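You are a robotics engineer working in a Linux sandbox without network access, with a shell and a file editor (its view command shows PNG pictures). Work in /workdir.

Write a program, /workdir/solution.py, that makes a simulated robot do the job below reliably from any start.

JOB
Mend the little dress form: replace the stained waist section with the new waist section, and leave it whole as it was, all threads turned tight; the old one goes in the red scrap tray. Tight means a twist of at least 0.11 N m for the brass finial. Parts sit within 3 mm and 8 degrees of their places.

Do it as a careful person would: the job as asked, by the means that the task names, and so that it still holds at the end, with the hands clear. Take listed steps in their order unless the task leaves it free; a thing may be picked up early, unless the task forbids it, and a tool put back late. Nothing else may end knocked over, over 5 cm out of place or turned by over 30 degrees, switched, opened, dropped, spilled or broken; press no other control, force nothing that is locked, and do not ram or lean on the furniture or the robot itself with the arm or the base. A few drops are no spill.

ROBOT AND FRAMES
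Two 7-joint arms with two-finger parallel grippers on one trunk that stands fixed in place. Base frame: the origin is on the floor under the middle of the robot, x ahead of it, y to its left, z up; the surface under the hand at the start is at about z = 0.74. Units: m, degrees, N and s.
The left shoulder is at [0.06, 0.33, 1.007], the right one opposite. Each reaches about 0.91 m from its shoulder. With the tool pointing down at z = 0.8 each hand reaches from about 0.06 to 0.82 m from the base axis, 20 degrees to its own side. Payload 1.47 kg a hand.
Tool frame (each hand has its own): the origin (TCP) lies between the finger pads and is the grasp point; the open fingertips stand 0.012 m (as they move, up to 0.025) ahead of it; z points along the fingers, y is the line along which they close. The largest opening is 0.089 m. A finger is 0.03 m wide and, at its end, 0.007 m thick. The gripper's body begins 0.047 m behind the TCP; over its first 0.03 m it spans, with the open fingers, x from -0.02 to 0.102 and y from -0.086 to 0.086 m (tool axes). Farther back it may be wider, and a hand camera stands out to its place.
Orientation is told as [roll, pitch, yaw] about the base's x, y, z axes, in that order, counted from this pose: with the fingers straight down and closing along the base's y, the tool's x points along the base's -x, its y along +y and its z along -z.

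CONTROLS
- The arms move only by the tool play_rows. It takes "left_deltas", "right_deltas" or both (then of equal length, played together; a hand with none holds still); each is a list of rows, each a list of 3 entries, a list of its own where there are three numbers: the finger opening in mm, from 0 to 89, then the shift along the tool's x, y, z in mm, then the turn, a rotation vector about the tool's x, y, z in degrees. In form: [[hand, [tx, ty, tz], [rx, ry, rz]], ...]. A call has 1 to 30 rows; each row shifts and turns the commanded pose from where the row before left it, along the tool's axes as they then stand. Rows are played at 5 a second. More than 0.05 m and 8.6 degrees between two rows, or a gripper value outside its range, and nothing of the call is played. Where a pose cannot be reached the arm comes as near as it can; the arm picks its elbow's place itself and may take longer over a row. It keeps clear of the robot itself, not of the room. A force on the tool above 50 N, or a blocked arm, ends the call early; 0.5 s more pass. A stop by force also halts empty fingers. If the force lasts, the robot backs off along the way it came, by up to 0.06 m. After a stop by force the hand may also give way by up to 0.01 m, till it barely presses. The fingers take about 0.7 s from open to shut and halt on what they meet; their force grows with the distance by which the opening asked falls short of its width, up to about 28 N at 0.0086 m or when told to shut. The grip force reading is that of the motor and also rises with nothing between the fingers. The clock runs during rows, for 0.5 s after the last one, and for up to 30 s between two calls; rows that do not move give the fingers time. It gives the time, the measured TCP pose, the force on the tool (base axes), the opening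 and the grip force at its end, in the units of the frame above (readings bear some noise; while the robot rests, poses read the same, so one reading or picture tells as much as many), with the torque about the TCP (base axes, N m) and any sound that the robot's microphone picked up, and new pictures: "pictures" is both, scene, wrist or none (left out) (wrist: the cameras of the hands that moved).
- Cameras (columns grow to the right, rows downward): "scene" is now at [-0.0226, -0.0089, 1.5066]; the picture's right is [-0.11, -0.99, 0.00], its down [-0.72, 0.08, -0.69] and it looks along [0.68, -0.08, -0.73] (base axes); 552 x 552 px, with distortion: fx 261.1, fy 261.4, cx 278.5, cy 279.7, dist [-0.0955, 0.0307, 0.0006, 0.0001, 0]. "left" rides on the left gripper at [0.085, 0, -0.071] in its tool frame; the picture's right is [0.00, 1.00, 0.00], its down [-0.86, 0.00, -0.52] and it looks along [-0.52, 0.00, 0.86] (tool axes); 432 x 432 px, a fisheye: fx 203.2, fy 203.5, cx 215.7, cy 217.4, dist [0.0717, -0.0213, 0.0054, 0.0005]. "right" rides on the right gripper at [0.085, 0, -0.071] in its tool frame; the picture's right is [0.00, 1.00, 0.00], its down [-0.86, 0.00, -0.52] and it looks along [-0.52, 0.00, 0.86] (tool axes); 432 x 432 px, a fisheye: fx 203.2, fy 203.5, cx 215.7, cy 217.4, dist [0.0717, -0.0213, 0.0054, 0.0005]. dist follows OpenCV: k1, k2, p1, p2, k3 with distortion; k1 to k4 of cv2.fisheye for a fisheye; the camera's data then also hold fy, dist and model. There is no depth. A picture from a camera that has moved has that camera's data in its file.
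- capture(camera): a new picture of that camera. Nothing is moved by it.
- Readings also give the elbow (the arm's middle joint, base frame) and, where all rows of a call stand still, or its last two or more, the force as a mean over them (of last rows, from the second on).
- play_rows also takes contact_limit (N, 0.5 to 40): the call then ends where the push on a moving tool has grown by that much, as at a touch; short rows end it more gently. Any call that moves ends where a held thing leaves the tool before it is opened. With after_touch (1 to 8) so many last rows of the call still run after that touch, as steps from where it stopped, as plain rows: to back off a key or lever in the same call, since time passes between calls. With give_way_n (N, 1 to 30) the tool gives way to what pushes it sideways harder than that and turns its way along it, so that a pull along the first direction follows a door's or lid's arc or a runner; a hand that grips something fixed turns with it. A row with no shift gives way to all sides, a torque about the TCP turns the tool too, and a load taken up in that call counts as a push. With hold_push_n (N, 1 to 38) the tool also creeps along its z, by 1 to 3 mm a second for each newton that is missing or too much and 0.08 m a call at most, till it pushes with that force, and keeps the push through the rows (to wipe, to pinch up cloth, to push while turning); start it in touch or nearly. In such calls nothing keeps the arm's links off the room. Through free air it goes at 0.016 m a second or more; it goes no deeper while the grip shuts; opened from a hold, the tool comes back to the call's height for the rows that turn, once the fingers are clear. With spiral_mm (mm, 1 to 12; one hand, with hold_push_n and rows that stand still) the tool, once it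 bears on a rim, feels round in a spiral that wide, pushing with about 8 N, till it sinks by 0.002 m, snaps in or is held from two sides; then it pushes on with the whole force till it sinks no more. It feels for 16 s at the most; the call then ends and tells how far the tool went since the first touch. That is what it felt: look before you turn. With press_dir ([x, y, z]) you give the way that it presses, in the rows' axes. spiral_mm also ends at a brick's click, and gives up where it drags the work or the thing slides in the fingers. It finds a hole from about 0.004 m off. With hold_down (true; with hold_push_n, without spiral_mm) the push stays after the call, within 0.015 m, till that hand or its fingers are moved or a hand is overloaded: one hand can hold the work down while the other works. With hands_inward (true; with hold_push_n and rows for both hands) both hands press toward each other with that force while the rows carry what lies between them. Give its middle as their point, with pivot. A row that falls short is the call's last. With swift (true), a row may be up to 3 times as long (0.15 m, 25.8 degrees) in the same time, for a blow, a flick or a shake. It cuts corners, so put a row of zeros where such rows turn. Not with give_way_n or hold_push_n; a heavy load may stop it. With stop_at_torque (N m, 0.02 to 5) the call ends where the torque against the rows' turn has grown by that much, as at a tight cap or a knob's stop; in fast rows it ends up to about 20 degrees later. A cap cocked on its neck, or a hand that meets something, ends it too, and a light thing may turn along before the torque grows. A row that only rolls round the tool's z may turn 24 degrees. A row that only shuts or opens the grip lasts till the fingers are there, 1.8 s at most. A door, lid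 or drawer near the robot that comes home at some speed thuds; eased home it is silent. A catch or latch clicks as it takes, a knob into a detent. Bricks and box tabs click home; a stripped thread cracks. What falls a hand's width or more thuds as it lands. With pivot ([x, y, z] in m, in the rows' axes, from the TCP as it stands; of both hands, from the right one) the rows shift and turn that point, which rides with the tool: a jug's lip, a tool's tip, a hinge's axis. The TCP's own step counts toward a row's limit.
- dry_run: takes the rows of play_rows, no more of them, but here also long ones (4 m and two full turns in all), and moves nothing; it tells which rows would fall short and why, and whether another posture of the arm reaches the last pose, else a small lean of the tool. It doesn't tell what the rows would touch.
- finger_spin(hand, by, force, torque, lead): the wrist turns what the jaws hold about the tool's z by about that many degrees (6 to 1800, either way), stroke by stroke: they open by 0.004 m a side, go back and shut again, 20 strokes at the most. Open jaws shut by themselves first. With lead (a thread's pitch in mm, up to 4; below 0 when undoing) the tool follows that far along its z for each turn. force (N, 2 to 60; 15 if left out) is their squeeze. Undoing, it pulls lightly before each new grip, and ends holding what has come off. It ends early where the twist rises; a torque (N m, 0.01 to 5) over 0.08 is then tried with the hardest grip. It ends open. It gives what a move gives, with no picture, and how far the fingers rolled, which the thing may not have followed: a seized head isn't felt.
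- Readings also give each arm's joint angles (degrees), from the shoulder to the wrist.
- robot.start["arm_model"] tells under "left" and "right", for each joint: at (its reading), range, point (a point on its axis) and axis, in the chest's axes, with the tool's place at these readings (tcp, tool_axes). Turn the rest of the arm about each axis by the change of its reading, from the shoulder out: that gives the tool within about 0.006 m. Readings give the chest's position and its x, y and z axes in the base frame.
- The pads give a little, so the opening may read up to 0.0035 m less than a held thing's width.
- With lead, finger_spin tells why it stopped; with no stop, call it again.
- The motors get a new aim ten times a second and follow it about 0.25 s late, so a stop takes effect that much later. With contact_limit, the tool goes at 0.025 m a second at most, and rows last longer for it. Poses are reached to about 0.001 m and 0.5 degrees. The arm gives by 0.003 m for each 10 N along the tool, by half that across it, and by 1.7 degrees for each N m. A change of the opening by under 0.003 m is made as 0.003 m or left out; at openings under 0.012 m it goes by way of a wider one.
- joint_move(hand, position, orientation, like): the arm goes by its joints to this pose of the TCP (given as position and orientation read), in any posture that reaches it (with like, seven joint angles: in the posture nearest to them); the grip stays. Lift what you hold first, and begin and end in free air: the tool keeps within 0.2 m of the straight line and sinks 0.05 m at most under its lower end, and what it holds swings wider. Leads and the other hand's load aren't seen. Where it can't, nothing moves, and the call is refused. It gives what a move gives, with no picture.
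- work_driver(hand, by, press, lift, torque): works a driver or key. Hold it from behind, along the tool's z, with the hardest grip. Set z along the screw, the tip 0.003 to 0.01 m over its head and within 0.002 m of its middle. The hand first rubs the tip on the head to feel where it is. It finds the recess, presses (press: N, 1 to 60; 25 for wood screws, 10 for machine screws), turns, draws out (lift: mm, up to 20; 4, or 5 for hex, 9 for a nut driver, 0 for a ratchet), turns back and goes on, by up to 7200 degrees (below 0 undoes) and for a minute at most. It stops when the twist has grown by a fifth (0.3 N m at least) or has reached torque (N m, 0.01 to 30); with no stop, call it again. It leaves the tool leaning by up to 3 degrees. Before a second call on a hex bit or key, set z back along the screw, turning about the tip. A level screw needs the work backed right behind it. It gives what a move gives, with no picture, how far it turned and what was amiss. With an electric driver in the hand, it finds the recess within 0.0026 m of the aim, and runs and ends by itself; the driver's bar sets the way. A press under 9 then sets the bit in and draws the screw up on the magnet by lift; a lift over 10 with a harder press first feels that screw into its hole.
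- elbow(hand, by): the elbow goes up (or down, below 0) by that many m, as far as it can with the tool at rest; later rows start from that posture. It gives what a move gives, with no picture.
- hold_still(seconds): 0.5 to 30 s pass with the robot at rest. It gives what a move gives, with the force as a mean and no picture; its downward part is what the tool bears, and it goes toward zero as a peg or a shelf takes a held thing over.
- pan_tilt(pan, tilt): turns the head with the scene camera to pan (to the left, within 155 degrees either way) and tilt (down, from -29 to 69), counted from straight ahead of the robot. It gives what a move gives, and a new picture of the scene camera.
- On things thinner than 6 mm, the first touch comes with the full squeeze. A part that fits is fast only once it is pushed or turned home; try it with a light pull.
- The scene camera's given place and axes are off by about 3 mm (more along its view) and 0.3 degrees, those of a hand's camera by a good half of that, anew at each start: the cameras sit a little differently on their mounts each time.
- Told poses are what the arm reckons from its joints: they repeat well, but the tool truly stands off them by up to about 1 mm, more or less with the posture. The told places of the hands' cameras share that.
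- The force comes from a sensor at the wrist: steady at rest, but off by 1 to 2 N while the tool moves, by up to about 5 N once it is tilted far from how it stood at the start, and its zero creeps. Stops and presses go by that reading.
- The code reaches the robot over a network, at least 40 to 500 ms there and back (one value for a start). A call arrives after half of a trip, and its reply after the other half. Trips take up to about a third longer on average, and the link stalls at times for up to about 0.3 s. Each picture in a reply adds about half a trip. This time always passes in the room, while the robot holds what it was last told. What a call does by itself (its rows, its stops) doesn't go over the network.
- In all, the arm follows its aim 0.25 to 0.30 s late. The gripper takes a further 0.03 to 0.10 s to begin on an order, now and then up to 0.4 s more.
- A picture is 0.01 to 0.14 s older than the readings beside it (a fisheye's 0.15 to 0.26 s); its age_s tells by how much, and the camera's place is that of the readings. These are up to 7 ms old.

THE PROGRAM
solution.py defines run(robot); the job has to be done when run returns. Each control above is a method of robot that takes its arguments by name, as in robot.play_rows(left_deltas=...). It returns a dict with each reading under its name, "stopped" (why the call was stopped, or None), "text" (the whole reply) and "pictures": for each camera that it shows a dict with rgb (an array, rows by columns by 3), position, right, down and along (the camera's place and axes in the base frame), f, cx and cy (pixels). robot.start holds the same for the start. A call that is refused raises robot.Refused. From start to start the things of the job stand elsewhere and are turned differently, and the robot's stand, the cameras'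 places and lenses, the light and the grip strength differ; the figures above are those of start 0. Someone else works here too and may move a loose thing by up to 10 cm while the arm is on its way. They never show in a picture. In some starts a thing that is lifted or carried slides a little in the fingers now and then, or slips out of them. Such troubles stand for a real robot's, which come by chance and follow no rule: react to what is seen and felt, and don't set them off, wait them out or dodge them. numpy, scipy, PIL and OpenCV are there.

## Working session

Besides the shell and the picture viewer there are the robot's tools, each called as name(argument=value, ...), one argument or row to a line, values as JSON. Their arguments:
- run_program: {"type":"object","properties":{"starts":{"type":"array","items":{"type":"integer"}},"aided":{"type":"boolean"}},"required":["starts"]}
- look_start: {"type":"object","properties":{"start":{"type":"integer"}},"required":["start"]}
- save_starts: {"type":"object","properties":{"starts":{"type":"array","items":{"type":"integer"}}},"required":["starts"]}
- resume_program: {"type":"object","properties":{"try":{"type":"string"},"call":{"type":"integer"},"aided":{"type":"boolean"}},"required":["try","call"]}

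Start 0 reads:
t: 0.0
left_position: [0.37, 0.1296, 1.1372]
left_orientation: [0.0, -0.1, 0.1]
left_ft_force: [0.0, 0.0, -0.1]
left_moment: [0.0, 0.0, 0.0]
left_finger_gap: 0.0889
left_gripper_force: 0.1
left_joint angles: [65.7, -22.1, -25.0, 108.3, -9.1, 91.8, -137.8]
left_elbow: [0.0529, 0.399, 1.2961]
right_position: [0.365, -0.1426, 1.1221]
right_orientation: [0.0, 0.0, 0.0]
right_ft_force: [-0.1, -0.1, 0.0]
right_moment: [0.01, -0.02, 0.0]
right_finger_gap: 0.0889
right_gripper_force: 0.2
right_joint angles: [62.0, -24.6, -22.8, 113.1, -9.3, 89.8, -138.9]
right_elbow: [0.0409, -0.4079, 1.2938]
chest position: [0.0001, -0.0, 1.0071]
chest axes: [[1.0, 0.0004, 0.0], [-0.0004, 1.0, 0.0], [0.0, 0.0, 1.0]]
head pan, tilt: [-6.4, 46.7]
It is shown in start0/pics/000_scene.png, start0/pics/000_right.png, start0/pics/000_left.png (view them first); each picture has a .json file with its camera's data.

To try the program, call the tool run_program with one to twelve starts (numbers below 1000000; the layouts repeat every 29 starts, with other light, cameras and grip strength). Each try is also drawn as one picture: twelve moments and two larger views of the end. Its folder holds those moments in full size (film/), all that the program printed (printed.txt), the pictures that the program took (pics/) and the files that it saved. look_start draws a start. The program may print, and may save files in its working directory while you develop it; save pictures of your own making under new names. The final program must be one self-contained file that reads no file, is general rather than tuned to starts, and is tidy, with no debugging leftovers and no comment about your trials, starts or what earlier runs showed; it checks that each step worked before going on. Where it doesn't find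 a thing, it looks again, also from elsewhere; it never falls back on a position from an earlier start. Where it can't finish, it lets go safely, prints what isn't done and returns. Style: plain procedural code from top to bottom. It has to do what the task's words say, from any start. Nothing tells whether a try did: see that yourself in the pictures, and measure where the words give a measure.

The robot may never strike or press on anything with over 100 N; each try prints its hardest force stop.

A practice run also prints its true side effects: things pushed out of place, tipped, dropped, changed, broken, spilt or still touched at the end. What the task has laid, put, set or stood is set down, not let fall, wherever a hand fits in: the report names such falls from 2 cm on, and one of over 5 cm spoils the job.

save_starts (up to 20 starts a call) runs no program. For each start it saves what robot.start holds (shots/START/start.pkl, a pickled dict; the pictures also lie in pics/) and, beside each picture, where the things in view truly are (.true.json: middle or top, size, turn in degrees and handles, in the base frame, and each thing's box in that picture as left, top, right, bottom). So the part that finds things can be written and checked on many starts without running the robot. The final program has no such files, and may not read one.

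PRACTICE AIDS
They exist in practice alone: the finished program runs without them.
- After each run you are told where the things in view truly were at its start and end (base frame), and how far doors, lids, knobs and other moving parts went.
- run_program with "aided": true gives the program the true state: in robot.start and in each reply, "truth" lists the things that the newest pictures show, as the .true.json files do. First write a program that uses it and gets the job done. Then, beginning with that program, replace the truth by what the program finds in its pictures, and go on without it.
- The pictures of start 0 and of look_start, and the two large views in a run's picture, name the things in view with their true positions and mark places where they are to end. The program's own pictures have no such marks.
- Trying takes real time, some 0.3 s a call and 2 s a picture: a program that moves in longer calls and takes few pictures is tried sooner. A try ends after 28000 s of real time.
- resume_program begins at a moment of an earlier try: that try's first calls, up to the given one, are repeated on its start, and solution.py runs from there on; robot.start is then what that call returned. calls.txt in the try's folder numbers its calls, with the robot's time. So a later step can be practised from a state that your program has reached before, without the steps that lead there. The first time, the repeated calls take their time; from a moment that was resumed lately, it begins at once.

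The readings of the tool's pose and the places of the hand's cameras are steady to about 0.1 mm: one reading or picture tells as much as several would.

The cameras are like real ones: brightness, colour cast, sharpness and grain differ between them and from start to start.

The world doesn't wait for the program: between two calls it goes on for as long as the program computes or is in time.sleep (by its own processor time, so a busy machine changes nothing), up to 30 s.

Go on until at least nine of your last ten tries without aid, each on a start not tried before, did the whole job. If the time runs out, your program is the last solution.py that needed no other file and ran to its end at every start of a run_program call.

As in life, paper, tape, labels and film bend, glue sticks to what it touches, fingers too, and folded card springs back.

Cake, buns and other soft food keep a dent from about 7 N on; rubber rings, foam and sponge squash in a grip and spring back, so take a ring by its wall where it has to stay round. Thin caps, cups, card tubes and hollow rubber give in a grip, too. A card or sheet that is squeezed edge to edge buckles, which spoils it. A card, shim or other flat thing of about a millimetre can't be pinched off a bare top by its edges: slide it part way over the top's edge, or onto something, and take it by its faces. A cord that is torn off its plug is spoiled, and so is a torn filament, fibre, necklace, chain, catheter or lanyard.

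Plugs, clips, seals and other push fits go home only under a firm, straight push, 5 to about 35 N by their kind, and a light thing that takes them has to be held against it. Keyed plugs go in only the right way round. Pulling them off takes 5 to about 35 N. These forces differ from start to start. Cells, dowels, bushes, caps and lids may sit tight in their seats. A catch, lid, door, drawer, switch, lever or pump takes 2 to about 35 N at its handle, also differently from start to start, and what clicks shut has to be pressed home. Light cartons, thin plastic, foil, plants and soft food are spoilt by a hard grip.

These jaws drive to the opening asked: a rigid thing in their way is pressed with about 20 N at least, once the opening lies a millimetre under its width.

```bash
cd /workdir; ls -laR . | head -50; cat start0/pics/*.json; nproc; free -g; python3 -c "import cv2,scipy,numpy;print(cv2.__version__,scipy.__version__,numpy.__version__)"; pip list 2>/dev/null
```

```text
.:
total 16
drwxr-xr-x  4 agent agent 4096 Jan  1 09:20 .
drwxr-xr-x 22 root  root  4096 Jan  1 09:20 ..
drwxr-xr-x  2 agent agent 4096 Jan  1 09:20 pics
drwxr-xr-x  3 agent agent 4096 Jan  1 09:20 start0

./pics:
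total 8
drwxr-xr-x 2 agent agent 4096 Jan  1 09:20 .
drwxr-xr-x 4 agent agent 4096 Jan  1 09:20 ..

./start0:
total 12
drwxr-xr-x 3 agent agent 4096 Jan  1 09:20 .
drwxr-xr-x 4 agent agent 4096 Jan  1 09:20 ..
drwxr-xr-x 2 agent agent 4096 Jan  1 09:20 pics

./start0/pics:
total 1048
drwxr-xr-x 2 agent agent   4096 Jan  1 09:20 .
drwxr-xr-x 3 agent agent   4096 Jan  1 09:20 ..
-rw-r--r-- 1 agent agent    272 Jan  1  1970 000_left.json
-rw-r--r-- 1 agent agent 263060 Jan  1  1970 000_left.png
-rw-r--r-- 1 agent agent    271 Jan  1  1970 000_right.json
-rw-r--r-- 1 agent agent 300303 Jan  1  1970 000_right.png
-rw-r--r-- 1 agent agent    278 Jan  1  1970 000_scene.json
-rw-r--r-- 1 agent agent 479504 Jan  1  1970 000_scene.png
{"position": [0.285, 0.1296, 1.2075], "right": [-0.0012, 1.0, -0.0012], "down": [0.8561, 0.0017, 0.5169], "along": [0.5169, -0.0004, -0.8561], "f": 203.2, "cx": 215.7, "cy": 217.4, "fy": 203.5, "dist": [0.0717, -0.0213, 0.0054, 0.0005], "model": "fisheye", "age_s": 0.203}{"position": [0.2795, -0.1425, 1.1925], "right": [0.0001, 1.0, -0.0009], "down": [0.8566, 0.0004, 0.516], "along": [0.516, -0.0009, -0.8566], "f": 203.2, "cx": 215.7, "cy": 217.4, "fy": 203.5, "dist": [0.0717, -0.0213, 0.0054, 0.0005], "model": "fisheye", "age_s": 0.235}{"position": [-0.0226, -0.0089, 1.5066], "right": [-0.1109, -0.9938, 0.0], "down": [-0.7236, 0.0808, -0.6855], "along": [0.6813, -0.076, -0.7281], "f": 261.1, "cx": 278.5, "cy": 279.7, "fy": 261.4, "dist": [-0.0955, 0.0307, 0.0006, 0.0001, 0], "model": "radial", "age_s": 0.028}2
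               total        used        free      shared  buff/cache   available
Mem:               3           0           3           0           0           3
Swap:              0           0           0
4.12.0 1.16.1 2.3.5
```

View /workdir/start0/pics/000_scene.png

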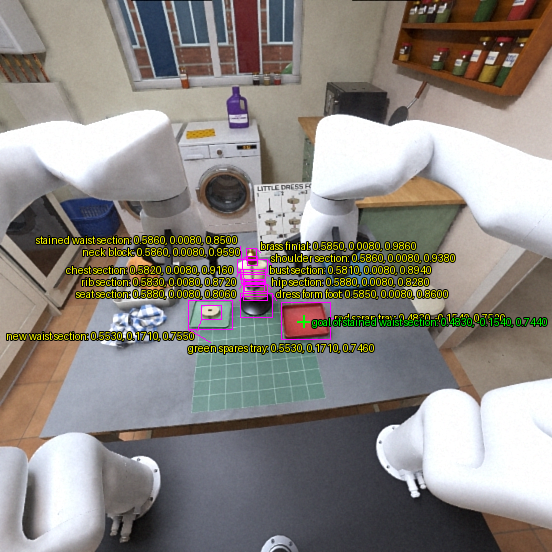

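View /workdir/start0/pics/000_right.png

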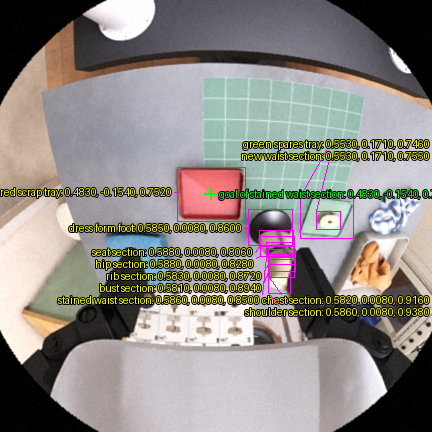

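View /workdir/start0/pics/000_left.png

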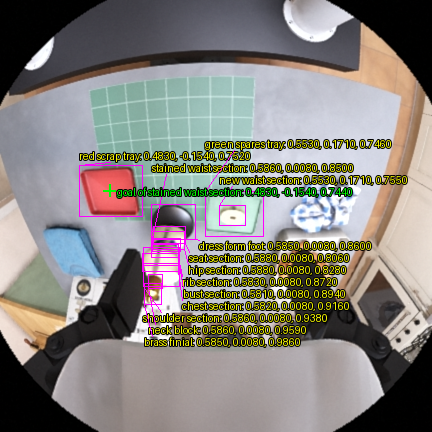

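save_starts(
  starts=[0,1,2,3,4,5,6,7,8,9,10,11,12,13,14,15,16,17,18,19],
)

```text
shots/0: start.pkl, pics/000_scene.true.json, pics/000_right.true.json, pics/000_left.true.json
shots/1: start.pkl, pics/000_scene.true.json, pics/000_right.true.json, pics/000_left.true.json
shots/2: start.pkl, pics/000_scene.true.json, pics/000_right.true.json, pics/000_left.true.json
shots/3: start.pkl, pics/000_scene.true.json, pics/000_right.true.json, pics/000_left.true.json
shots/4: start.pkl, pics/000_scene.true.json, pics/000_right.true.json, pics/000_left.true.json
shots/5: start.pkl, pics/000_scene.true.json, pics/000_right.true.json, pics/000_left.true.json
shots/6: start.pkl, pics/000_scene.true.json, pics/000_right.true.json, pics/000_left.true.json
shots/7: start.pkl, pics/000_scene.true.json, pics/000_right.true.json, pics/000_left.true.json
shots/8: start.pkl, pics/000_scene.true.json, pics/000_right.true.json, pics/000_left.true.json
shots/9: start.pkl, pics/000_scene.true.json, pics/000_right.true.json, pics/000_left.true.json
shots/10: start.pkl, pics/000_scene.true.json, pics/000_right.true.json, pics/000_left.true.json
shots/11: start.pkl, pics/000_scene.true.json, pics/000_right.true.json, pics/000_left.true.json
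shots/12: start.pkl, pics/000_scene.true.json, pics/000_right.true.json, pics/000_left.true.json
shots/13: start.pkl, pics/000_scene.true.json, pics/000_right.true.json, pics/000_left.true.json
shots/14: start.pkl, pics/000_scene.true.json, pics/000_right.true.json, pics/000_left.true.json
shots/15: start.pkl, pics/000_scene.true.json, pics/000_right.true.json, pics/000_left.true.json
shots/16: start.pkl, pics/000_scene.true.json, pics/000_right.true.json, pics/000_left.true.json
shots/17: start.pkl, pics/000_scene.true.json, pics/000_right.true.json, pics/000_left.true.json
shots/18: start.pkl, pics/000_scene.true.json, pics/000_right.true.json, pics/000_left.true.json
shots/19: start.pkl, pics/000_scene.true.json, pics/000_right.true.json, pics/000_left.true.json
```

look_start(
  start=1,
)

```text
t: 0.0
left_position: [0.3567, 0.1609, 1.1822]
left_orientation: [0.1, 0.1, 0.0]
left_ft_force: [-0.2, 0.0, 0.1]
left_moment: [-0.01, -0.03, 0.0]
left_finger_gap: 0.0889
left_gripper_force: 0.0
left_joint angles: [53.6, -23.1, -16.8, 102.6, -6.6, 99.7, -143.0]
left_elbow: [0.031, 0.394, 1.296]
right_position: [0.3611, -0.1516, 1.1512]
right_orientation: [0.0, -0.1, 0.1]
right_ft_force: [0.0, 0.0, 0.1]
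right_moment: [0.0, 0.01, 0.0]
right_finger_gap: 0.0889
right_gripper_force: 0.0
right_joint angles: [61.4, -24.8, -22.1, 108.4, -9.1, 94.7, -139.7]
right_elbow: [0.0398, -0.4089, 1.293]
chest position: [-0.0002, -0.0, 1.007]
chest axes: [[1.0, 0.0004, 0.0], [-0.0004, 1.0, 0.0], [0.0, 0.0, 1.0]]
pictures: runs/002_start1/pics/000_scene.png, runs/002_start1/pics/000_right.png, runs/002_start1/pics/000_left.png
```

```bash
cd /workdir; ls -R shots/0; cat shots/0/pics/000_scene.true.json; echo; python3 -c "
import pickle
d=pickle.load(open('shots/0/start.pkl','rb'))
for k,v in d.items():
    if k=='pictures':
        for c,p in v.items(): print(c,{a:(b if a!='rgb' else b.shape) for a,b in p.items()})
    else: print(k,repr(v))
"
```

```text
shots/0:
pics
start.pkl

shots/0/pics:
000_left.json
000_left.png
000_left.true.json
000_right.json
000_right.png
000_right.true.json
000_scene.json
000_scene.png
000_scene.true.json
{"time_s": 0.0, "things": [{"name": "dress form foot", "centre": [0.585, 0.008, 0.86], "size": [0.12, 0.12, 0.241], "yaw": -95.0, "tilt": 0, "foot_top_z": [0.74, 0.981], "box": [240, 293, 272, 317]}, {"name": "seat section", "centre": [0.588, 0.008, 0.806], "size": [0.086, 0.058, 0.022], "yaw": -95.0, "tilt": 0, "foot_top_z": [0.795, 0.817], "box": [243, 291, 267, 300]}, {"name": "hip section", "centre": [0.588, 0.008, 0.828], "size": [0.085, 0.057, 0.022], "yaw": -95.0, "tilt": 0, "foot_top_z": [0.817, 0.839], "box": [243, 284, 267, 296]}, {"name": "new waist section", "centre": [0.553, 0.171, 0.755], "size": [0.068, 0.048, 0.022], "yaw": -96.0, "tilt": 0, "foot_top_z": [0.744, 0.766], "box": [201, 305, 221, 319]}, {"name": "rib section", "centre": [0.583, 0.008, 0.872], "size": [0.073, 0.053, 0.022], "yaw": -95.0, "tilt": 0, "foot_top_z": [0.861, 0.883],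 "box": [243, 280, 264, 286]}, {"name": "bust section", "centre": [0.581, 0.008, 0.894], "size": [0.078, 0.058, 0.022], "yaw": -95.0, "tilt": 0, "foot_top_z": [0.883, 0.905], "box": [241, 274, 265, 283]}, {"name": "chest section", "centre": [0.582, 0.008, 0.916], "size": [0.086, 0.057, 0.022], "yaw": -95.0, "tilt": 0, "foot_top_z": [0.905, 0.927], "box": [240, 269, 265, 279]}, {"name": "shoulder section", "centre": [0.586, 0.008, 0.938], "size": [0.092, 0.047, 0.022], "yaw": -95.0, "tilt": 0, "foot_top_z": [0.927, 0.949], "box": [237, 259, 267, 272]}, {"name": "neck block", "centre": [0.586, 0.008, 0.959], "size": [0.029, 0.029, 0.02], "yaw": -95.0, "tilt": 0, "foot_top_z": [0.949, 0.969], "box": [247, 256, 257, 265]}, {"name": "brass finial", "centre": [0.585, 0.008, 0.986], "size": [0.028, 0.028, 0.034], "yaw": -95.0, "tilt": 0, "foot_top_z": [0.969, 1.003], "box": [246, 248, 256, 260]}, {"name": "stained waist section", "centre": [0.586, 0.008, 0.85], "size": [0.068, 0.048, 0.022], "yaw": -95.0, "tilt": 0, "foot_top_z": [0.839, 0.861], "box": [244, 282, 264, 291]}, {"name": "red scrap tray", "top": [0.483, -0.154, 0.744], "size": [0.14, 0.12], "yaw": -91.0}, {"name": "red scrap tray", "centre": [0.483, -0.154, 0.752], "size": [0.15, 0.13, 0.025], "yaw": -91.0, "tilt": 0, "foot_top_z": [0.74, 0.765], "box": [281, 302, 330, 339]}, {"name": "green spares tray", "centre": [0.553, 0.171, 0.746], "size": [0.14, 0.12, 0.012], "yaw": -96.0, "tilt": 0, "foot_top_z": [0.74, 0.752], "box": [188, 300, 232, 329]}]}
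stopped None
text 't: 0.0\nleft_position: [0.37, 0.1296, 1.1372]\nleft_orientation: [0.0, -0.1, 0.1]\nleft_ft_force: [0.0, 0.0, -0.1]\nleft_moment: [0.0, 0.0, 0.0]\nleft_finger_gap: 0.0889\nleft_gripper_force: 0.1\nleft_joint angles: [65.7, -22.1, -25.0, 108.3, -9.1, 91.8, -137.8]\nleft_elbow: [0.0529, 0.399, 1.2961]\nright_position: [0.365, -0.1426, 1.1221]\nright_orientation: [0.0, 0.0, 0.0]\nright_ft_force: [-0.1, -0.1, 0.0]\nright_moment: [0.01, -0.02, 0.0]\nright_finger_gap: 0.0889\nright_gripper_force: 0.2\nright_joint angles: [62.0, -24.6, -22.8, 113.1, -9.3, 89.8, -138.9]\nright_elbow: [0.0409, -0.4079, 1.2938]\nchest position: [0.0001, -0.0, 1.0071]\nchest axes: [[1.0, 0.0004, 0.0], [-0.0004, 1.0, 0.0], [0.0, 0.0, 1.0]]\nhead pan, tilt: [-6.4, 46.7]'
t 0.0
left_position [0.37, 0.1296, 1.1372]
left_orientation [0.0, -0.1, 0.1]
left_ft_force [0.0, 0.0, -0.1]
left_moment [0.0, 0.0, 0.0]
left_finger_gap 0.0889
left_gripper_force 0.1
left_joint angles [65.7, -22.1, -25.0, 108.3, -9.1, 91.8, -137.8]
left_elbow [0.0529, 0.399, 1.2961]
right_position [0.365, -0.1426, 1.1221]
right_orientation [0.0, 0.0, 0.0]
right_ft_force [-0.1, -0.1, 0.0]
right_moment [0.01, -0.02, 0.0]
right_finger_gap 0.0889
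right_gripper_force 0.2
right_joint angles [62.0, -24.6, -22.8, 113.1, -9.3, 89.8, -138.9]
right_elbow [0.0409, -0.4079, 1.2938]
chest position [0.0001, -0.0, 1.0071]
chest axes [[1.0, 0.0004, 0.0], [-0.0004, 1.0, 0.0], [0.0, 0.0, 1.0]]
head pan, tilt [-6.4, 46.7]
scene {'position': array([-0.0226, -0.0089,  1.5066]), 'right': array([-0.1109, -0.9938,  0.    ]), 'down': array([-0.7236,  0.0808, -0.6855]), 'along': array([ 0.6813, -0.076 , -0.7281]), 'f': 261.1, 'cx': 278.5, 'cy': 279.7, 'fy': 261.4, 'dist': array([-0.0955,  0.0307,  0.0006,  0.0001,  0.    ]), 'model': 'radial', 'age_s': 0.028, 'rgb': (552, 552, 3)}
right {'position': array([ 0.2795, -0.1425,  1.1925]), 'right': array([ 1.e-04,  1.e+00, -9.e-04]), 'down': array([8.566e-01, 4.000e-04, 5.160e-01]), 'along': array([ 0.516 , -0.0009, -0.8566]), 'f': 203.2, 'cx': 215.7, 'cy': 217.4, 'fy': 203.5, 'dist': array([ 0.0717, -0.0213,  0.0054,  0.0005]), 'model': 'fisheye', 'age_s': 0.235, 'rgb': (432, 432, 3)}
left {'position': array([0.285 , 0.1296, 1.2075]), 'right': array([-0.0012,  1.    , -0.0012]), 'down': array([0.8561, 0.0017, 0.5169]), 'along': array([ 5.169e-01, -4.000e-04, -8.561e-01]), 'f': 203.2, 'cx': 215.7, 'cy': 217.4, 'fy': 203.5, 'dist': array([ 0.0717, -0.0213,  0.0054,  0.0005]), 'model': 'fisheye', 'age_s': 0.203, 'rgb': (432, 432, 3)}
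arm_model {'left': {'at': [65.73, -22.08, -24.96, 108.33, -9.14, 91.78, -137.83], 'range': [[-175.0, 175.0], [-116.0, 118.0], [-175.0, 175.0], [-3.0, 181.0], [-175.0, 175.0], [-95.0, 178.0], [-175.0, 175.0]], 'point': [[0.06, 0.33, 0.0], [0.06, 0.33, 0.0], [0.0147, 0.4304, 0.2715], [0.0531, 0.3993, 0.2894], [0.3135, 0.1806, 0.3769], [0.3135, 0.1806, 0.3769], [0.3699, 0.1295, 0.2799]], 'axis': [[0.0, 0.0, -1.0], [0.9116, 0.4111, 0.0], [0.1545, -0.3426, -0.9267], [0.6657, 0.7291, -0.1586], [-0.7416, 0.6701, -0.0321], [0.6704, 0.742, 0.0002], [-0.0009, 0.0005, 1.0]], 'slides': [False, False, False, False, False, False, False], 'tcp': [0.3701, 0.1295, 0.1302], 'tool_axes': [[-1.0, -0.0012, -0.0009], [-0.0012, 1.0, -0.0005], [0.0009, -0.0005, -1.0]]}, 'right': {'at': [61.97, -24.62, -22.76, 113.11, -9.27, 89.81, -138.87], 'range': [[-175.0, 175.0], [-116.0, 118.0], [-175.0, 175.0], [-3.0, 181.0], [-175.0, 175.0], [-95.0, 178.0], [-175.0, 175.0]], 'point': [[0.06, -0.33, 0.0], [0.06, -0.33, 0.0], [0.0026, -0.4377, 0.2664], [0.0412, -0.4084, 0.2865], [0.3076, -0.1924, 0.3618], [0.3076, -0.1924, 0.3618], [0.3649, -0.1424, 0.2648]], 'axis': [[0.0, 0.0, 1.0], [-0.8827, 0.47, 0.0], [-0.1958, -0.3677, 0.9091], [-0.6487, 0.7438, 0.1612], [0.7533, 0.6577, -0.0034], [-0.6577, 0.7533, 0.0001], [-0.0001, 0.0, -1.0]], 'slides': [False, False, False, False, False, False, False], 'tcp': [0.3649, -0.1424, 0.115], 'tool_axes': [[-1.0, 0.0001, 0.0001], [0.0001, 1.0, 0.0], [-0.0001, 0.0, -1.0]]}}
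```

save_starts(
  starts=[20,21,22,23,24,25,26,27,28],
)

```text
shots/20: start.pkl, pics/000_scene.true.json, pics/000_right.true.json, pics/000_left.true.json
shots/21: start.pkl, pics/000_scene.true.json, pics/000_right.true.json, pics/000_left.true.json
shots/22: start.pkl, pics/000_scene.true.json, pics/000_right.true.json, pics/000_left.true.json
shots/23: start.pkl, pics/000_scene.true.json, pics/000_right.true.json, pics/000_left.true.json
shots/24: start.pkl, pics/000_scene.true.json, pics/000_right.true.json, pics/000_left.true.json
shots/25: start.pkl, pics/000_scene.true.json, pics/000_right.true.json, pics/000_left.true.json
shots/26: start.pkl, pics/000_scene.true.json, pics/000_right.true.json, pics/000_left.true.json
shots/27: start.pkl, pics/000_scene.true.json, pics/000_right.true.json, pics/000_left.true.json
shots/28: start.pkl, pics/000_scene.true.json, pics/000_right.true.json, pics/000_left.true.json
```

```bash
cd /workdir; python3 -c "
import json
for s in range(29):
    T=json.load(open(f'shots/{s}/pics/000_scene.true.json'))['things']
    print(s)
    for t in T:
        if t['name'] in ('dress form foot','new waist section','stained waist section','green spares tray','brass finial') or (t['name']=='red scrap tray' and 'centre' in t) or s==1:
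            print('   ',t['name'],t.get('centre'),t['size'],t['yaw'],t.get('foot_top_z'))
    names=set(t['name'] for t in T)
    print('   n',len(names))
"
python3 -c "
from PIL import Image
ims=[Image.open(f'/workdir/shots/{s}/pics/000_scene.png').crop((130,150,430,450)).resize((500,500),Image.LANCZOS) for s in range(12)]
W=Image.new('RGB',(2000,1500))
for i,m in enumerate(ims): W.paste(m,(i%4*500,i//4*500))
W.save('/tmp/a.png')
"
```

```text
0
    dress form foot [0.585, 0.008, 0.86] [0.12, 0.12, 0.241] -95.0 [0.74, 0.981]
    new waist section [0.553, 0.171, 0.755] [0.068, 0.048, 0.022] -96.0 [0.744, 0.766]
    brass finial [0.585, 0.008, 0.986] [0.028, 0.028, 0.034] -95.0 [0.969, 1.003]
    stained waist section [0.586, 0.008, 0.85] [0.068, 0.048, 0.022] -95.0 [0.839, 0.861]
    red scrap tray [0.483, -0.154, 0.752] [0.15, 0.13, 0.025] -91.0 [0.74, 0.765]
    green spares tray [0.553, 0.171, 0.746] [0.14, 0.12, 0.012] -96.0 [0.74, 0.752]
   n 13
1
    dress form foot [0.559, 0.029, 0.86] [0.12, 0.12, 0.241] -111.0 [0.74, 0.981]
    seat section [0.562, 0.028, 0.806] [0.086, 0.058, 0.022] -111.0 [0.795, 0.817]
    hip section [0.562, 0.028, 0.828] [0.085, 0.057, 0.022] -111.0 [0.817, 0.839]
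    new waist section [0.575, 0.193, 0.755] [0.068, 0.048, 0.022] -89.0 [0.744, 0.766]
    rib section [0.557, 0.03, 0.872] [0.073, 0.053, 0.022] -111.0 [0.861, 0.883]
    bust section [0.555, 0.031, 0.894] [0.078, 0.058, 0.022] -111.0 [0.883, 0.905]
    chest section [0.556, 0.03, 0.916] [0.086, 0.057, 0.022] -111.0 [0.905, 0.927]
    shoulder section [0.56, 0.029, 0.938] [0.092, 0.047, 0.022] -111.0 [0.927, 0.949]
    neck block [0.559, 0.029, 0.959] [0.029, 0.029, 0.02] -111.0 [0.949, 0.969]
    brass finial [0.559, 0.029, 0.986] [0.028, 0.028, 0.034] -111.0 [0.969, 1.003]
    stained waist section [0.56, 0.029, 0.85] [0.068, 0.048, 0.022] -111.0 [0.839, 0.861]
    red scrap tray None [0.14, 0.12] -105.0 None
    red scrap tray [0.482, -0.175, 0.752] [0.15, 0.13, 0.025] -105.0 [0.74, 0.765]
   n 12
2
    dress form foot [0.471, -0.019, 0.86] [0.12, 0.12, 0.241] -79.0 [0.74, 0.981]
    new waist section [0.562, 0.165, 0.755] [0.068, 0.048, 0.022] -91.0 [0.744, 0.766]
    brass finial [0.471, -0.019, 0.986] [0.028, 0.028, 0.034] -79.0 [0.969, 1.003]
    stained waist section [0.471, -0.019, 0.85] [0.068, 0.048, 0.022] -79.0 [0.839, 0.861]
    red scrap tray [0.523, -0.198, 0.752] [0.15, 0.13, 0.025] -104.0 [0.74, 0.765]
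    green spares tray [0.562, 0.165, 0.746] [0.14, 0.12, 0.012] -91.0 [0.74, 0.752]
   n 13
3
    dress form foot [0.5, 0.088, 0.86] [0.12, 0.12, 0.241] -73.0 [0.74, 0.981]
    new waist section [0.623, 0.264, 0.755] [0.068, 0.048, 0.022] -86.0 [0.744, 0.766]
    brass finial [0.5, 0.088, 0.986] [0.028, 0.028, 0.034] -73.0 [0.969, 1.003]
    stained waist section [0.5, 0.088, 0.85] [0.068, 0.048, 0.022] -73.0 [0.839, 0.861]
   n 12
4
    dress form foot [0.618, 0.129, 0.86] [0.12, 0.12, 0.241] -100.0 [0.74, 0.981]
    new waist section [0.567, 0.309, 0.755] [0.068, 0.048, 0.022] -89.0 [0.744, 0.766]
    brass finial [0.618, 0.129, 0.986] [0.028, 0.028, 0.034] -100.0 [0.969, 1.003]
    stained waist section [0.618, 0.129, 0.85] [0.068, 0.048, 0.022] -100.0 [0.839, 0.861]
   n 12
5
    dress form foot [0.519, 0.14, 0.86] [0.12, 0.12, 0.241] -101.0 [0.74, 0.981]
    new waist section [0.581, 0.3, 0.755] [0.068, 0.048, 0.022] -91.0 [0.744, 0.766]
    brass finial [0.519, 0.14, 0.986] [0.028, 0.028, 0.034] -101.0 [0.969, 1.003]
    stained waist section [0.52, 0.14, 0.85] [0.068, 0.048, 0.022] -101.0 [0.839, 0.861]
    green spares tray [0.581, 0.3, 0.746] [0.14, 0.12, 0.012] -91.0 [0.74, 0.752]
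   n 13
6
    dress form foot [0.634, 0.175, 0.86] [0.12, 0.12, 0.241] -132.0 [0.74, 0.981]
    new waist section [0.545, 0.349, 0.755] [0.068, 0.048, 0.022] -87.0 [0.744, 0.766]
    brass finial [0.634, 0.175, 0.986] [0.028, 0.028, 0.034] -132.0 [0.969, 1.003]
    stained waist section [0.634, 0.174, 0.85] [0.068, 0.048, 0.022] -132.0 [0.839, 0.861]
   n 12
7
    dress form foot [0.664, 0.09, 0.86] [0.12, 0.12, 0.241] -104.0 [0.74, 0.981]
    new waist section [0.53, 0.262, 0.755] [0.068, 0.048, 0.022] -84.0 [0.744, 0.766]
    brass finial [0.664, 0.09, 0.986] [0.028, 0.028, 0.034] -104.0 [0.969, 1.003]
    stained waist section [0.664, 0.09, 0.85] [0.068, 0.048, 0.022] -105.0 [0.839, 0.861]
    green spares tray [0.53, 0.262, 0.746] [0.14, 0.12, 0.012] -84.0 [0.74, 0.752]
   n 13
8
    dress form foot [0.513, 0.011, 0.86] [0.12, 0.12, 0.241] -75.0 [0.74, 0.981]
    new waist section [0.574, 0.205, 0.755] [0.068, 0.048, 0.022] -102.0 [0.744, 0.766]
    brass finial [0.513, 0.011, 0.986] [0.028, 0.028, 0.034] -75.0 [0.969, 1.003]
    stained waist section [0.513, 0.011, 0.85] [0.068, 0.048, 0.022] -75.0 [0.839, 0.861]
    red scrap tray [0.501, -0.17, 0.752] [0.15, 0.13, 0.025] -94.0 [0.74, 0.765]
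   n 12
9
    dress form foot [0.654, 0.174, 0.86] [0.12, 0.12, 0.241] -74.0 [0.74, 0.981]
    new waist section [0.65, 0.346, 0.755] [0.068, 0.048, 0.022] -100.0 [0.744, 0.766]
    brass finial [0.654, 0.174, 0.986] [0.028, 0.028, 0.034] -74.0 [0.969, 1.003]
    stained waist section [0.654, 0.174, 0.85] [0.068, 0.048, 0.022] -74.0 [0.839, 0.861]
   n 12
10
    dress form foot [0.584, 0.136, 0.86] [0.12, 0.12, 0.241] -94.0 [0.74, 0.981]
    new waist section [0.633, 0.311, 0.755] [0.068, 0.048, 0.022] -100.0 [0.744, 0.766]
    brass finial [0.584, 0.136, 0.986] [0.028, 0.028, 0.034] -94.0 [0.969, 1.003]
    stained waist section [0.584, 0.136, 0.85] [0.068, 0.048, 0.022] -94.0 [0.839, 0.861]
   n 12
11
    dress form foot [0.665, -0.023, 0.86] [0.12, 0.12, 0.241] -74.0 [0.74, 0.981]
    new waist section [0.58, 0.143, 0.755] [0.068, 0.048, 0.022] -86.0 [0.744, 0.766]
    brass finial [0.665, -0.023, 0.986] [0.028, 0.028, 0.034] -74.0 [0.969, 1.003]
    stained waist section [0.666, -0.023, 0.85] [0.068, 0.048, 0.022] -74.0 [0.839, 0.861]
    red scrap tray [0.486, -0.202, 0.752] [0.15, 0.13, 0.025] -109.0 [0.74, 0.765]
   n 12
12
    dress form foot [0.646, 0.121, 0.86] [0.12, 0.12, 0.241] -53.0 [0.74, 0.981]
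    new waist section [0.54, 0.312, 0.755] [0.068, 0.048, 0.022] -84.0 [0.744, 0.766]
    brass finial [0.646, 0.121, 0.986] [0.028, 0.028, 0.034] -53.0 [0.969, 1.003]
    stained waist section [0.646, 0.121, 0.85] [0.068, 0.048, 0.022] -53.0 [0.839, 0.861]
   n 12
13
    dress form foot [0.499, 0.154, 0.86] [0.12, 0.12, 0.241] -87.0 [0.74, 0.981]
    new waist section [0.538, 0.352, 0.755] [0.068, 0.048, 0.022] -106.0 [0.744, 0.766]
    brass finial [0.499, 0.154, 0.986] [0.028, 0.028, 0.034] -87.0 [0.969, 1.003]
    stained waist section [0.5, 0.154, 0.85] [0.068, 0.048, 0.022] -87.0 [0.839, 0.861]
   n 12
14
    dress form foot [0.602, 0.111, 0.86] [0.12, 0.12, 0.241] -68.0 [0.74, 0.981]
    new waist section [0.54, 0.283, 0.755] [0.068, 0.048, 0.022] -83.0 [0.744, 0.766]
    brass finial [0.602, 0.111, 0.986] [0.028, 0.028, 0.034] -68.0 [0.969, 1.003]
    stained waist section [0.602, 0.111, 0.85] [0.068, 0.048, 0.022] -69.0 [0.839, 0.861]
   n 12
15
    dress form foot [0.72, 0.172, 0.86] [0.12, 0.12, 0.241] -112.0 [0.74, 0.981]
    new waist section [0.588, 0.337, 0.755] [0.068, 0.048, 0.022] -90.0 [0.744, 0.766]
    brass finial [0.72, 0.172, 0.986] [0.028, 0.028, 0.034] -112.0 [0.969, 1.003]
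    stained waist section [0.72, 0.172, 0.85] [0.068, 0.048, 0.022] -112.0 [0.839, 0.861]
    red scrap tray [0.525, 0.049, 0.752] [0.15, 0.13, 0.025] -108.0 [0.74, 0.765]
   n 12
16
    dress form foot [0.637, 0.109, 0.86] [0.12, 0.12, 0.241] -89.0 [0.74, 0.981]
    new waist section [0.538, 0.271, 0.755] [0.068, 0.048, 0.022] -86.0 [0.744, 0.766]
    brass finial [0.637, 0.109, 0.986] [0.028, 0.028, 0.034] -89.0 [0.969, 1.003]
    stained waist section [0.638, 0.109, 0.85] [0.068, 0.048, 0.022] -89.0 [0.839, 0.861]
   n 12
17
    dress form foot [0.662, 0.176, 0.86] [0.12, 0.12, 0.241] -80.0 [0.74, 0.981]
    new waist section [0.533, 0.365, 0.755] [0.068, 0.048, 0.022] -91.0 [0.744, 0.766]
    brass finial [0.662, 0.176, 0.986] [0.028, 0.028, 0.034] -80.0 [0.969, 1.003]
    stained waist section [0.662, 0.176, 0.85] [0.068, 0.048, 0.022] -80.0 [0.839, 0.861]
   n 12
18
    dress form foot [0.62, 0.17, 0.86] [0.12, 0.12, 0.241] -129.0 [0.74, 0.981]
    new waist section [0.593, 0.346, 0.755] [0.068, 0.048, 0.022] -86.0 [0.744, 0.766]
    brass finial [0.62, 0.17, 0.986] [0.028, 0.028, 0.034] -129.0 [0.969, 1.003]
    stained waist section [0.621, 0.17, 0.85] [0.068, 0.048, 0.022] -129.0 [0.839, 0.861]
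   n 12
19
    dress form foot [0.661, 0.148, 0.86] [0.12, 0.12, 0.241] -103.0 [0.74, 0.981]
    new waist section [0.652, 0.34, 0.755] [0.068, 0.048, 0.022] -58.0 [0.744, 0.766]
    brass finial [0.661, 0.148, 0.986] [0.028, 0.028, 0.034] -103.0 [0.969, 1.003]
    stained waist section [0.661, 0.148, 0.85] [0.068, 0.048, 0.022] -103.0 [0.839, 0.861]
   n 12
20
    dress form foot [0.677, 0.121, 0.86] [0.12, 0.12, 0.241] -53.0 [0.74, 0.981]
    new waist section [0.661, 0.308, 0.755] [0.068, 0.048, 0.022] -82.0 [0.744, 0.766]
    brass finial [0.677, 0.121, 0.986] [0.028, 0.028, 0.034] -53.0 [0.969, 1.003]
    stained waist section [0.678, 0.121, 0.85] [0.068, 0.048, 0.022] -53.0 [0.839, 0.861]
   n 12
21
    dress form foot [0.515, 0.076, 0.86] [0.12, 0.12, 0.241] -74.0 [0.74, 0.981]
    new waist section [0.533, 0.246, 0.755] [0.068, 0.048, 0.022] -92.0 [0.744, 0.766]
    brass finial [0.515, 0.076, 0.986] [0.028, 0.028, 0.034] -74.0 [0.969, 1.003]
    stained waist section [0.515, 0.076, 0.85] [0.068, 0.048, 0.022] -74.0 [0.839, 0.861]
   n 12
22
    dress form foot [0.587, 0.051, 0.86] [0.12, 0.12, 0.241] -86.0 [0.74, 0.981]
    new waist section [0.57, 0.219, 0.755] [0.068, 0.048, 0.022] -65.0 [0.744, 0.766]
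    brass finial [0.587, 0.051, 0.986] [0.028, 0.028, 0.034] -86.0 [0.969, 1.003]
    stained waist section [0.587, 0.051, 0.85] [0.068, 0.048, 0.022] -86.0 [0.839, 0.861]
   n 12
23
    dress form foot [0.476, -0.019, 0.86] [0.12, 0.12, 0.241] -63.0 [0.74, 0.981]
    new waist section [0.529, 0.159, 0.755] [0.068, 0.048, 0.022] -92.0 [0.744, 0.766]
    brass finial [0.476, -0.019, 0.986] [0.028, 0.028, 0.034] -63.0 [0.969, 1.003]
    stained waist section [0.477, -0.019, 0.85] [0.068, 0.048, 0.022] -63.0 [0.839, 0.861]
   n 12
24
    dress form foot [0.6, 0.116, 0.86] [0.12, 0.12, 0.241] -112.0 [0.74, 0.981]
    new waist section [0.659, 0.31, 0.755] [0.068, 0.048, 0.022] -94.0 [0.744, 0.766]
    brass finial [0.6, 0.116, 0.986] [0.028, 0.028, 0.034] -112.0 [0.969, 1.003]
    stained waist section [0.601, 0.116, 0.85] [0.068, 0.048, 0.022] -112.0 [0.839, 0.861]
   n 12
25
    dress form foot [0.615, -0.043, 0.86] [0.12, 0.12, 0.241] -85.0 [0.74, 0.981]
    new waist section [0.548, 0.131, 0.755] [0.068, 0.048, 0.022] -112.0 [0.744, 0.766]
    brass finial [0.615, -0.043, 0.986] [0.028, 0.028, 0.034] -85.0 [0.969, 1.003]
    stained waist section [0.615, -0.043, 0.85] [0.068, 0.048, 0.022] -85.0 [0.839, 0.861]
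    green spares tray [0.547, 0.131, 0.746] [0.14, 0.12, 0.012] -112.0 [0.74, 0.752]
   n 13
26
    dress form foot [0.604, 0.017, 0.86] [0.12, 0.12, 0.241] -97.0 [0.74, 0.981]
    new waist section [0.578, 0.176, 0.755] [0.068, 0.048, 0.022] -91.0 [0.744, 0.766]
    brass finial [0.604, 0.017, 0.986] [0.028, 0.028, 0.034] -97.0 [0.969, 1.003]
    stained waist section [0.605, 0.017, 0.85] [0.068, 0.048, 0.022] -97.0 [0.839, 0.861]
    red scrap tray [0.488, -0.147, 0.752] [0.15, 0.13, 0.025] -85.0 [0.74, 0.765]
   n 12
27
    dress form foot [0.61, 0.105, 0.86] [0.12, 0.12, 0.241] -78.0 [0.74, 0.981]
    new waist section [0.614, 0.302, 0.755] [0.068, 0.048, 0.022] -94.0 [0.744, 0.766]
    brass finial [0.61, 0.105, 0.986] [0.028, 0.028, 0.034] -78.0 [0.969, 1.003]
    stained waist section [0.61, 0.105, 0.85] [0.068, 0.048, 0.022] -78.0 [0.839, 0.861]
   n 12
28
    dress form foot [0.576, 0.02, 0.86] [0.12, 0.12, 0.241] -98.0 [0.74, 0.981]
    new waist section [0.602, 0.198, 0.755] [0.068, 0.048, 0.022] -101.0 [0.744, 0.766]
    brass finial [0.576, 0.02, 0.986] [0.028, 0.028, 0.034] -98.0 [0.969, 1.003]
    stained waist section [0.576, 0.02, 0.85] [0.068, 0.048, 0.022] -98.0 [0.839, 0.861]
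   n 12
```

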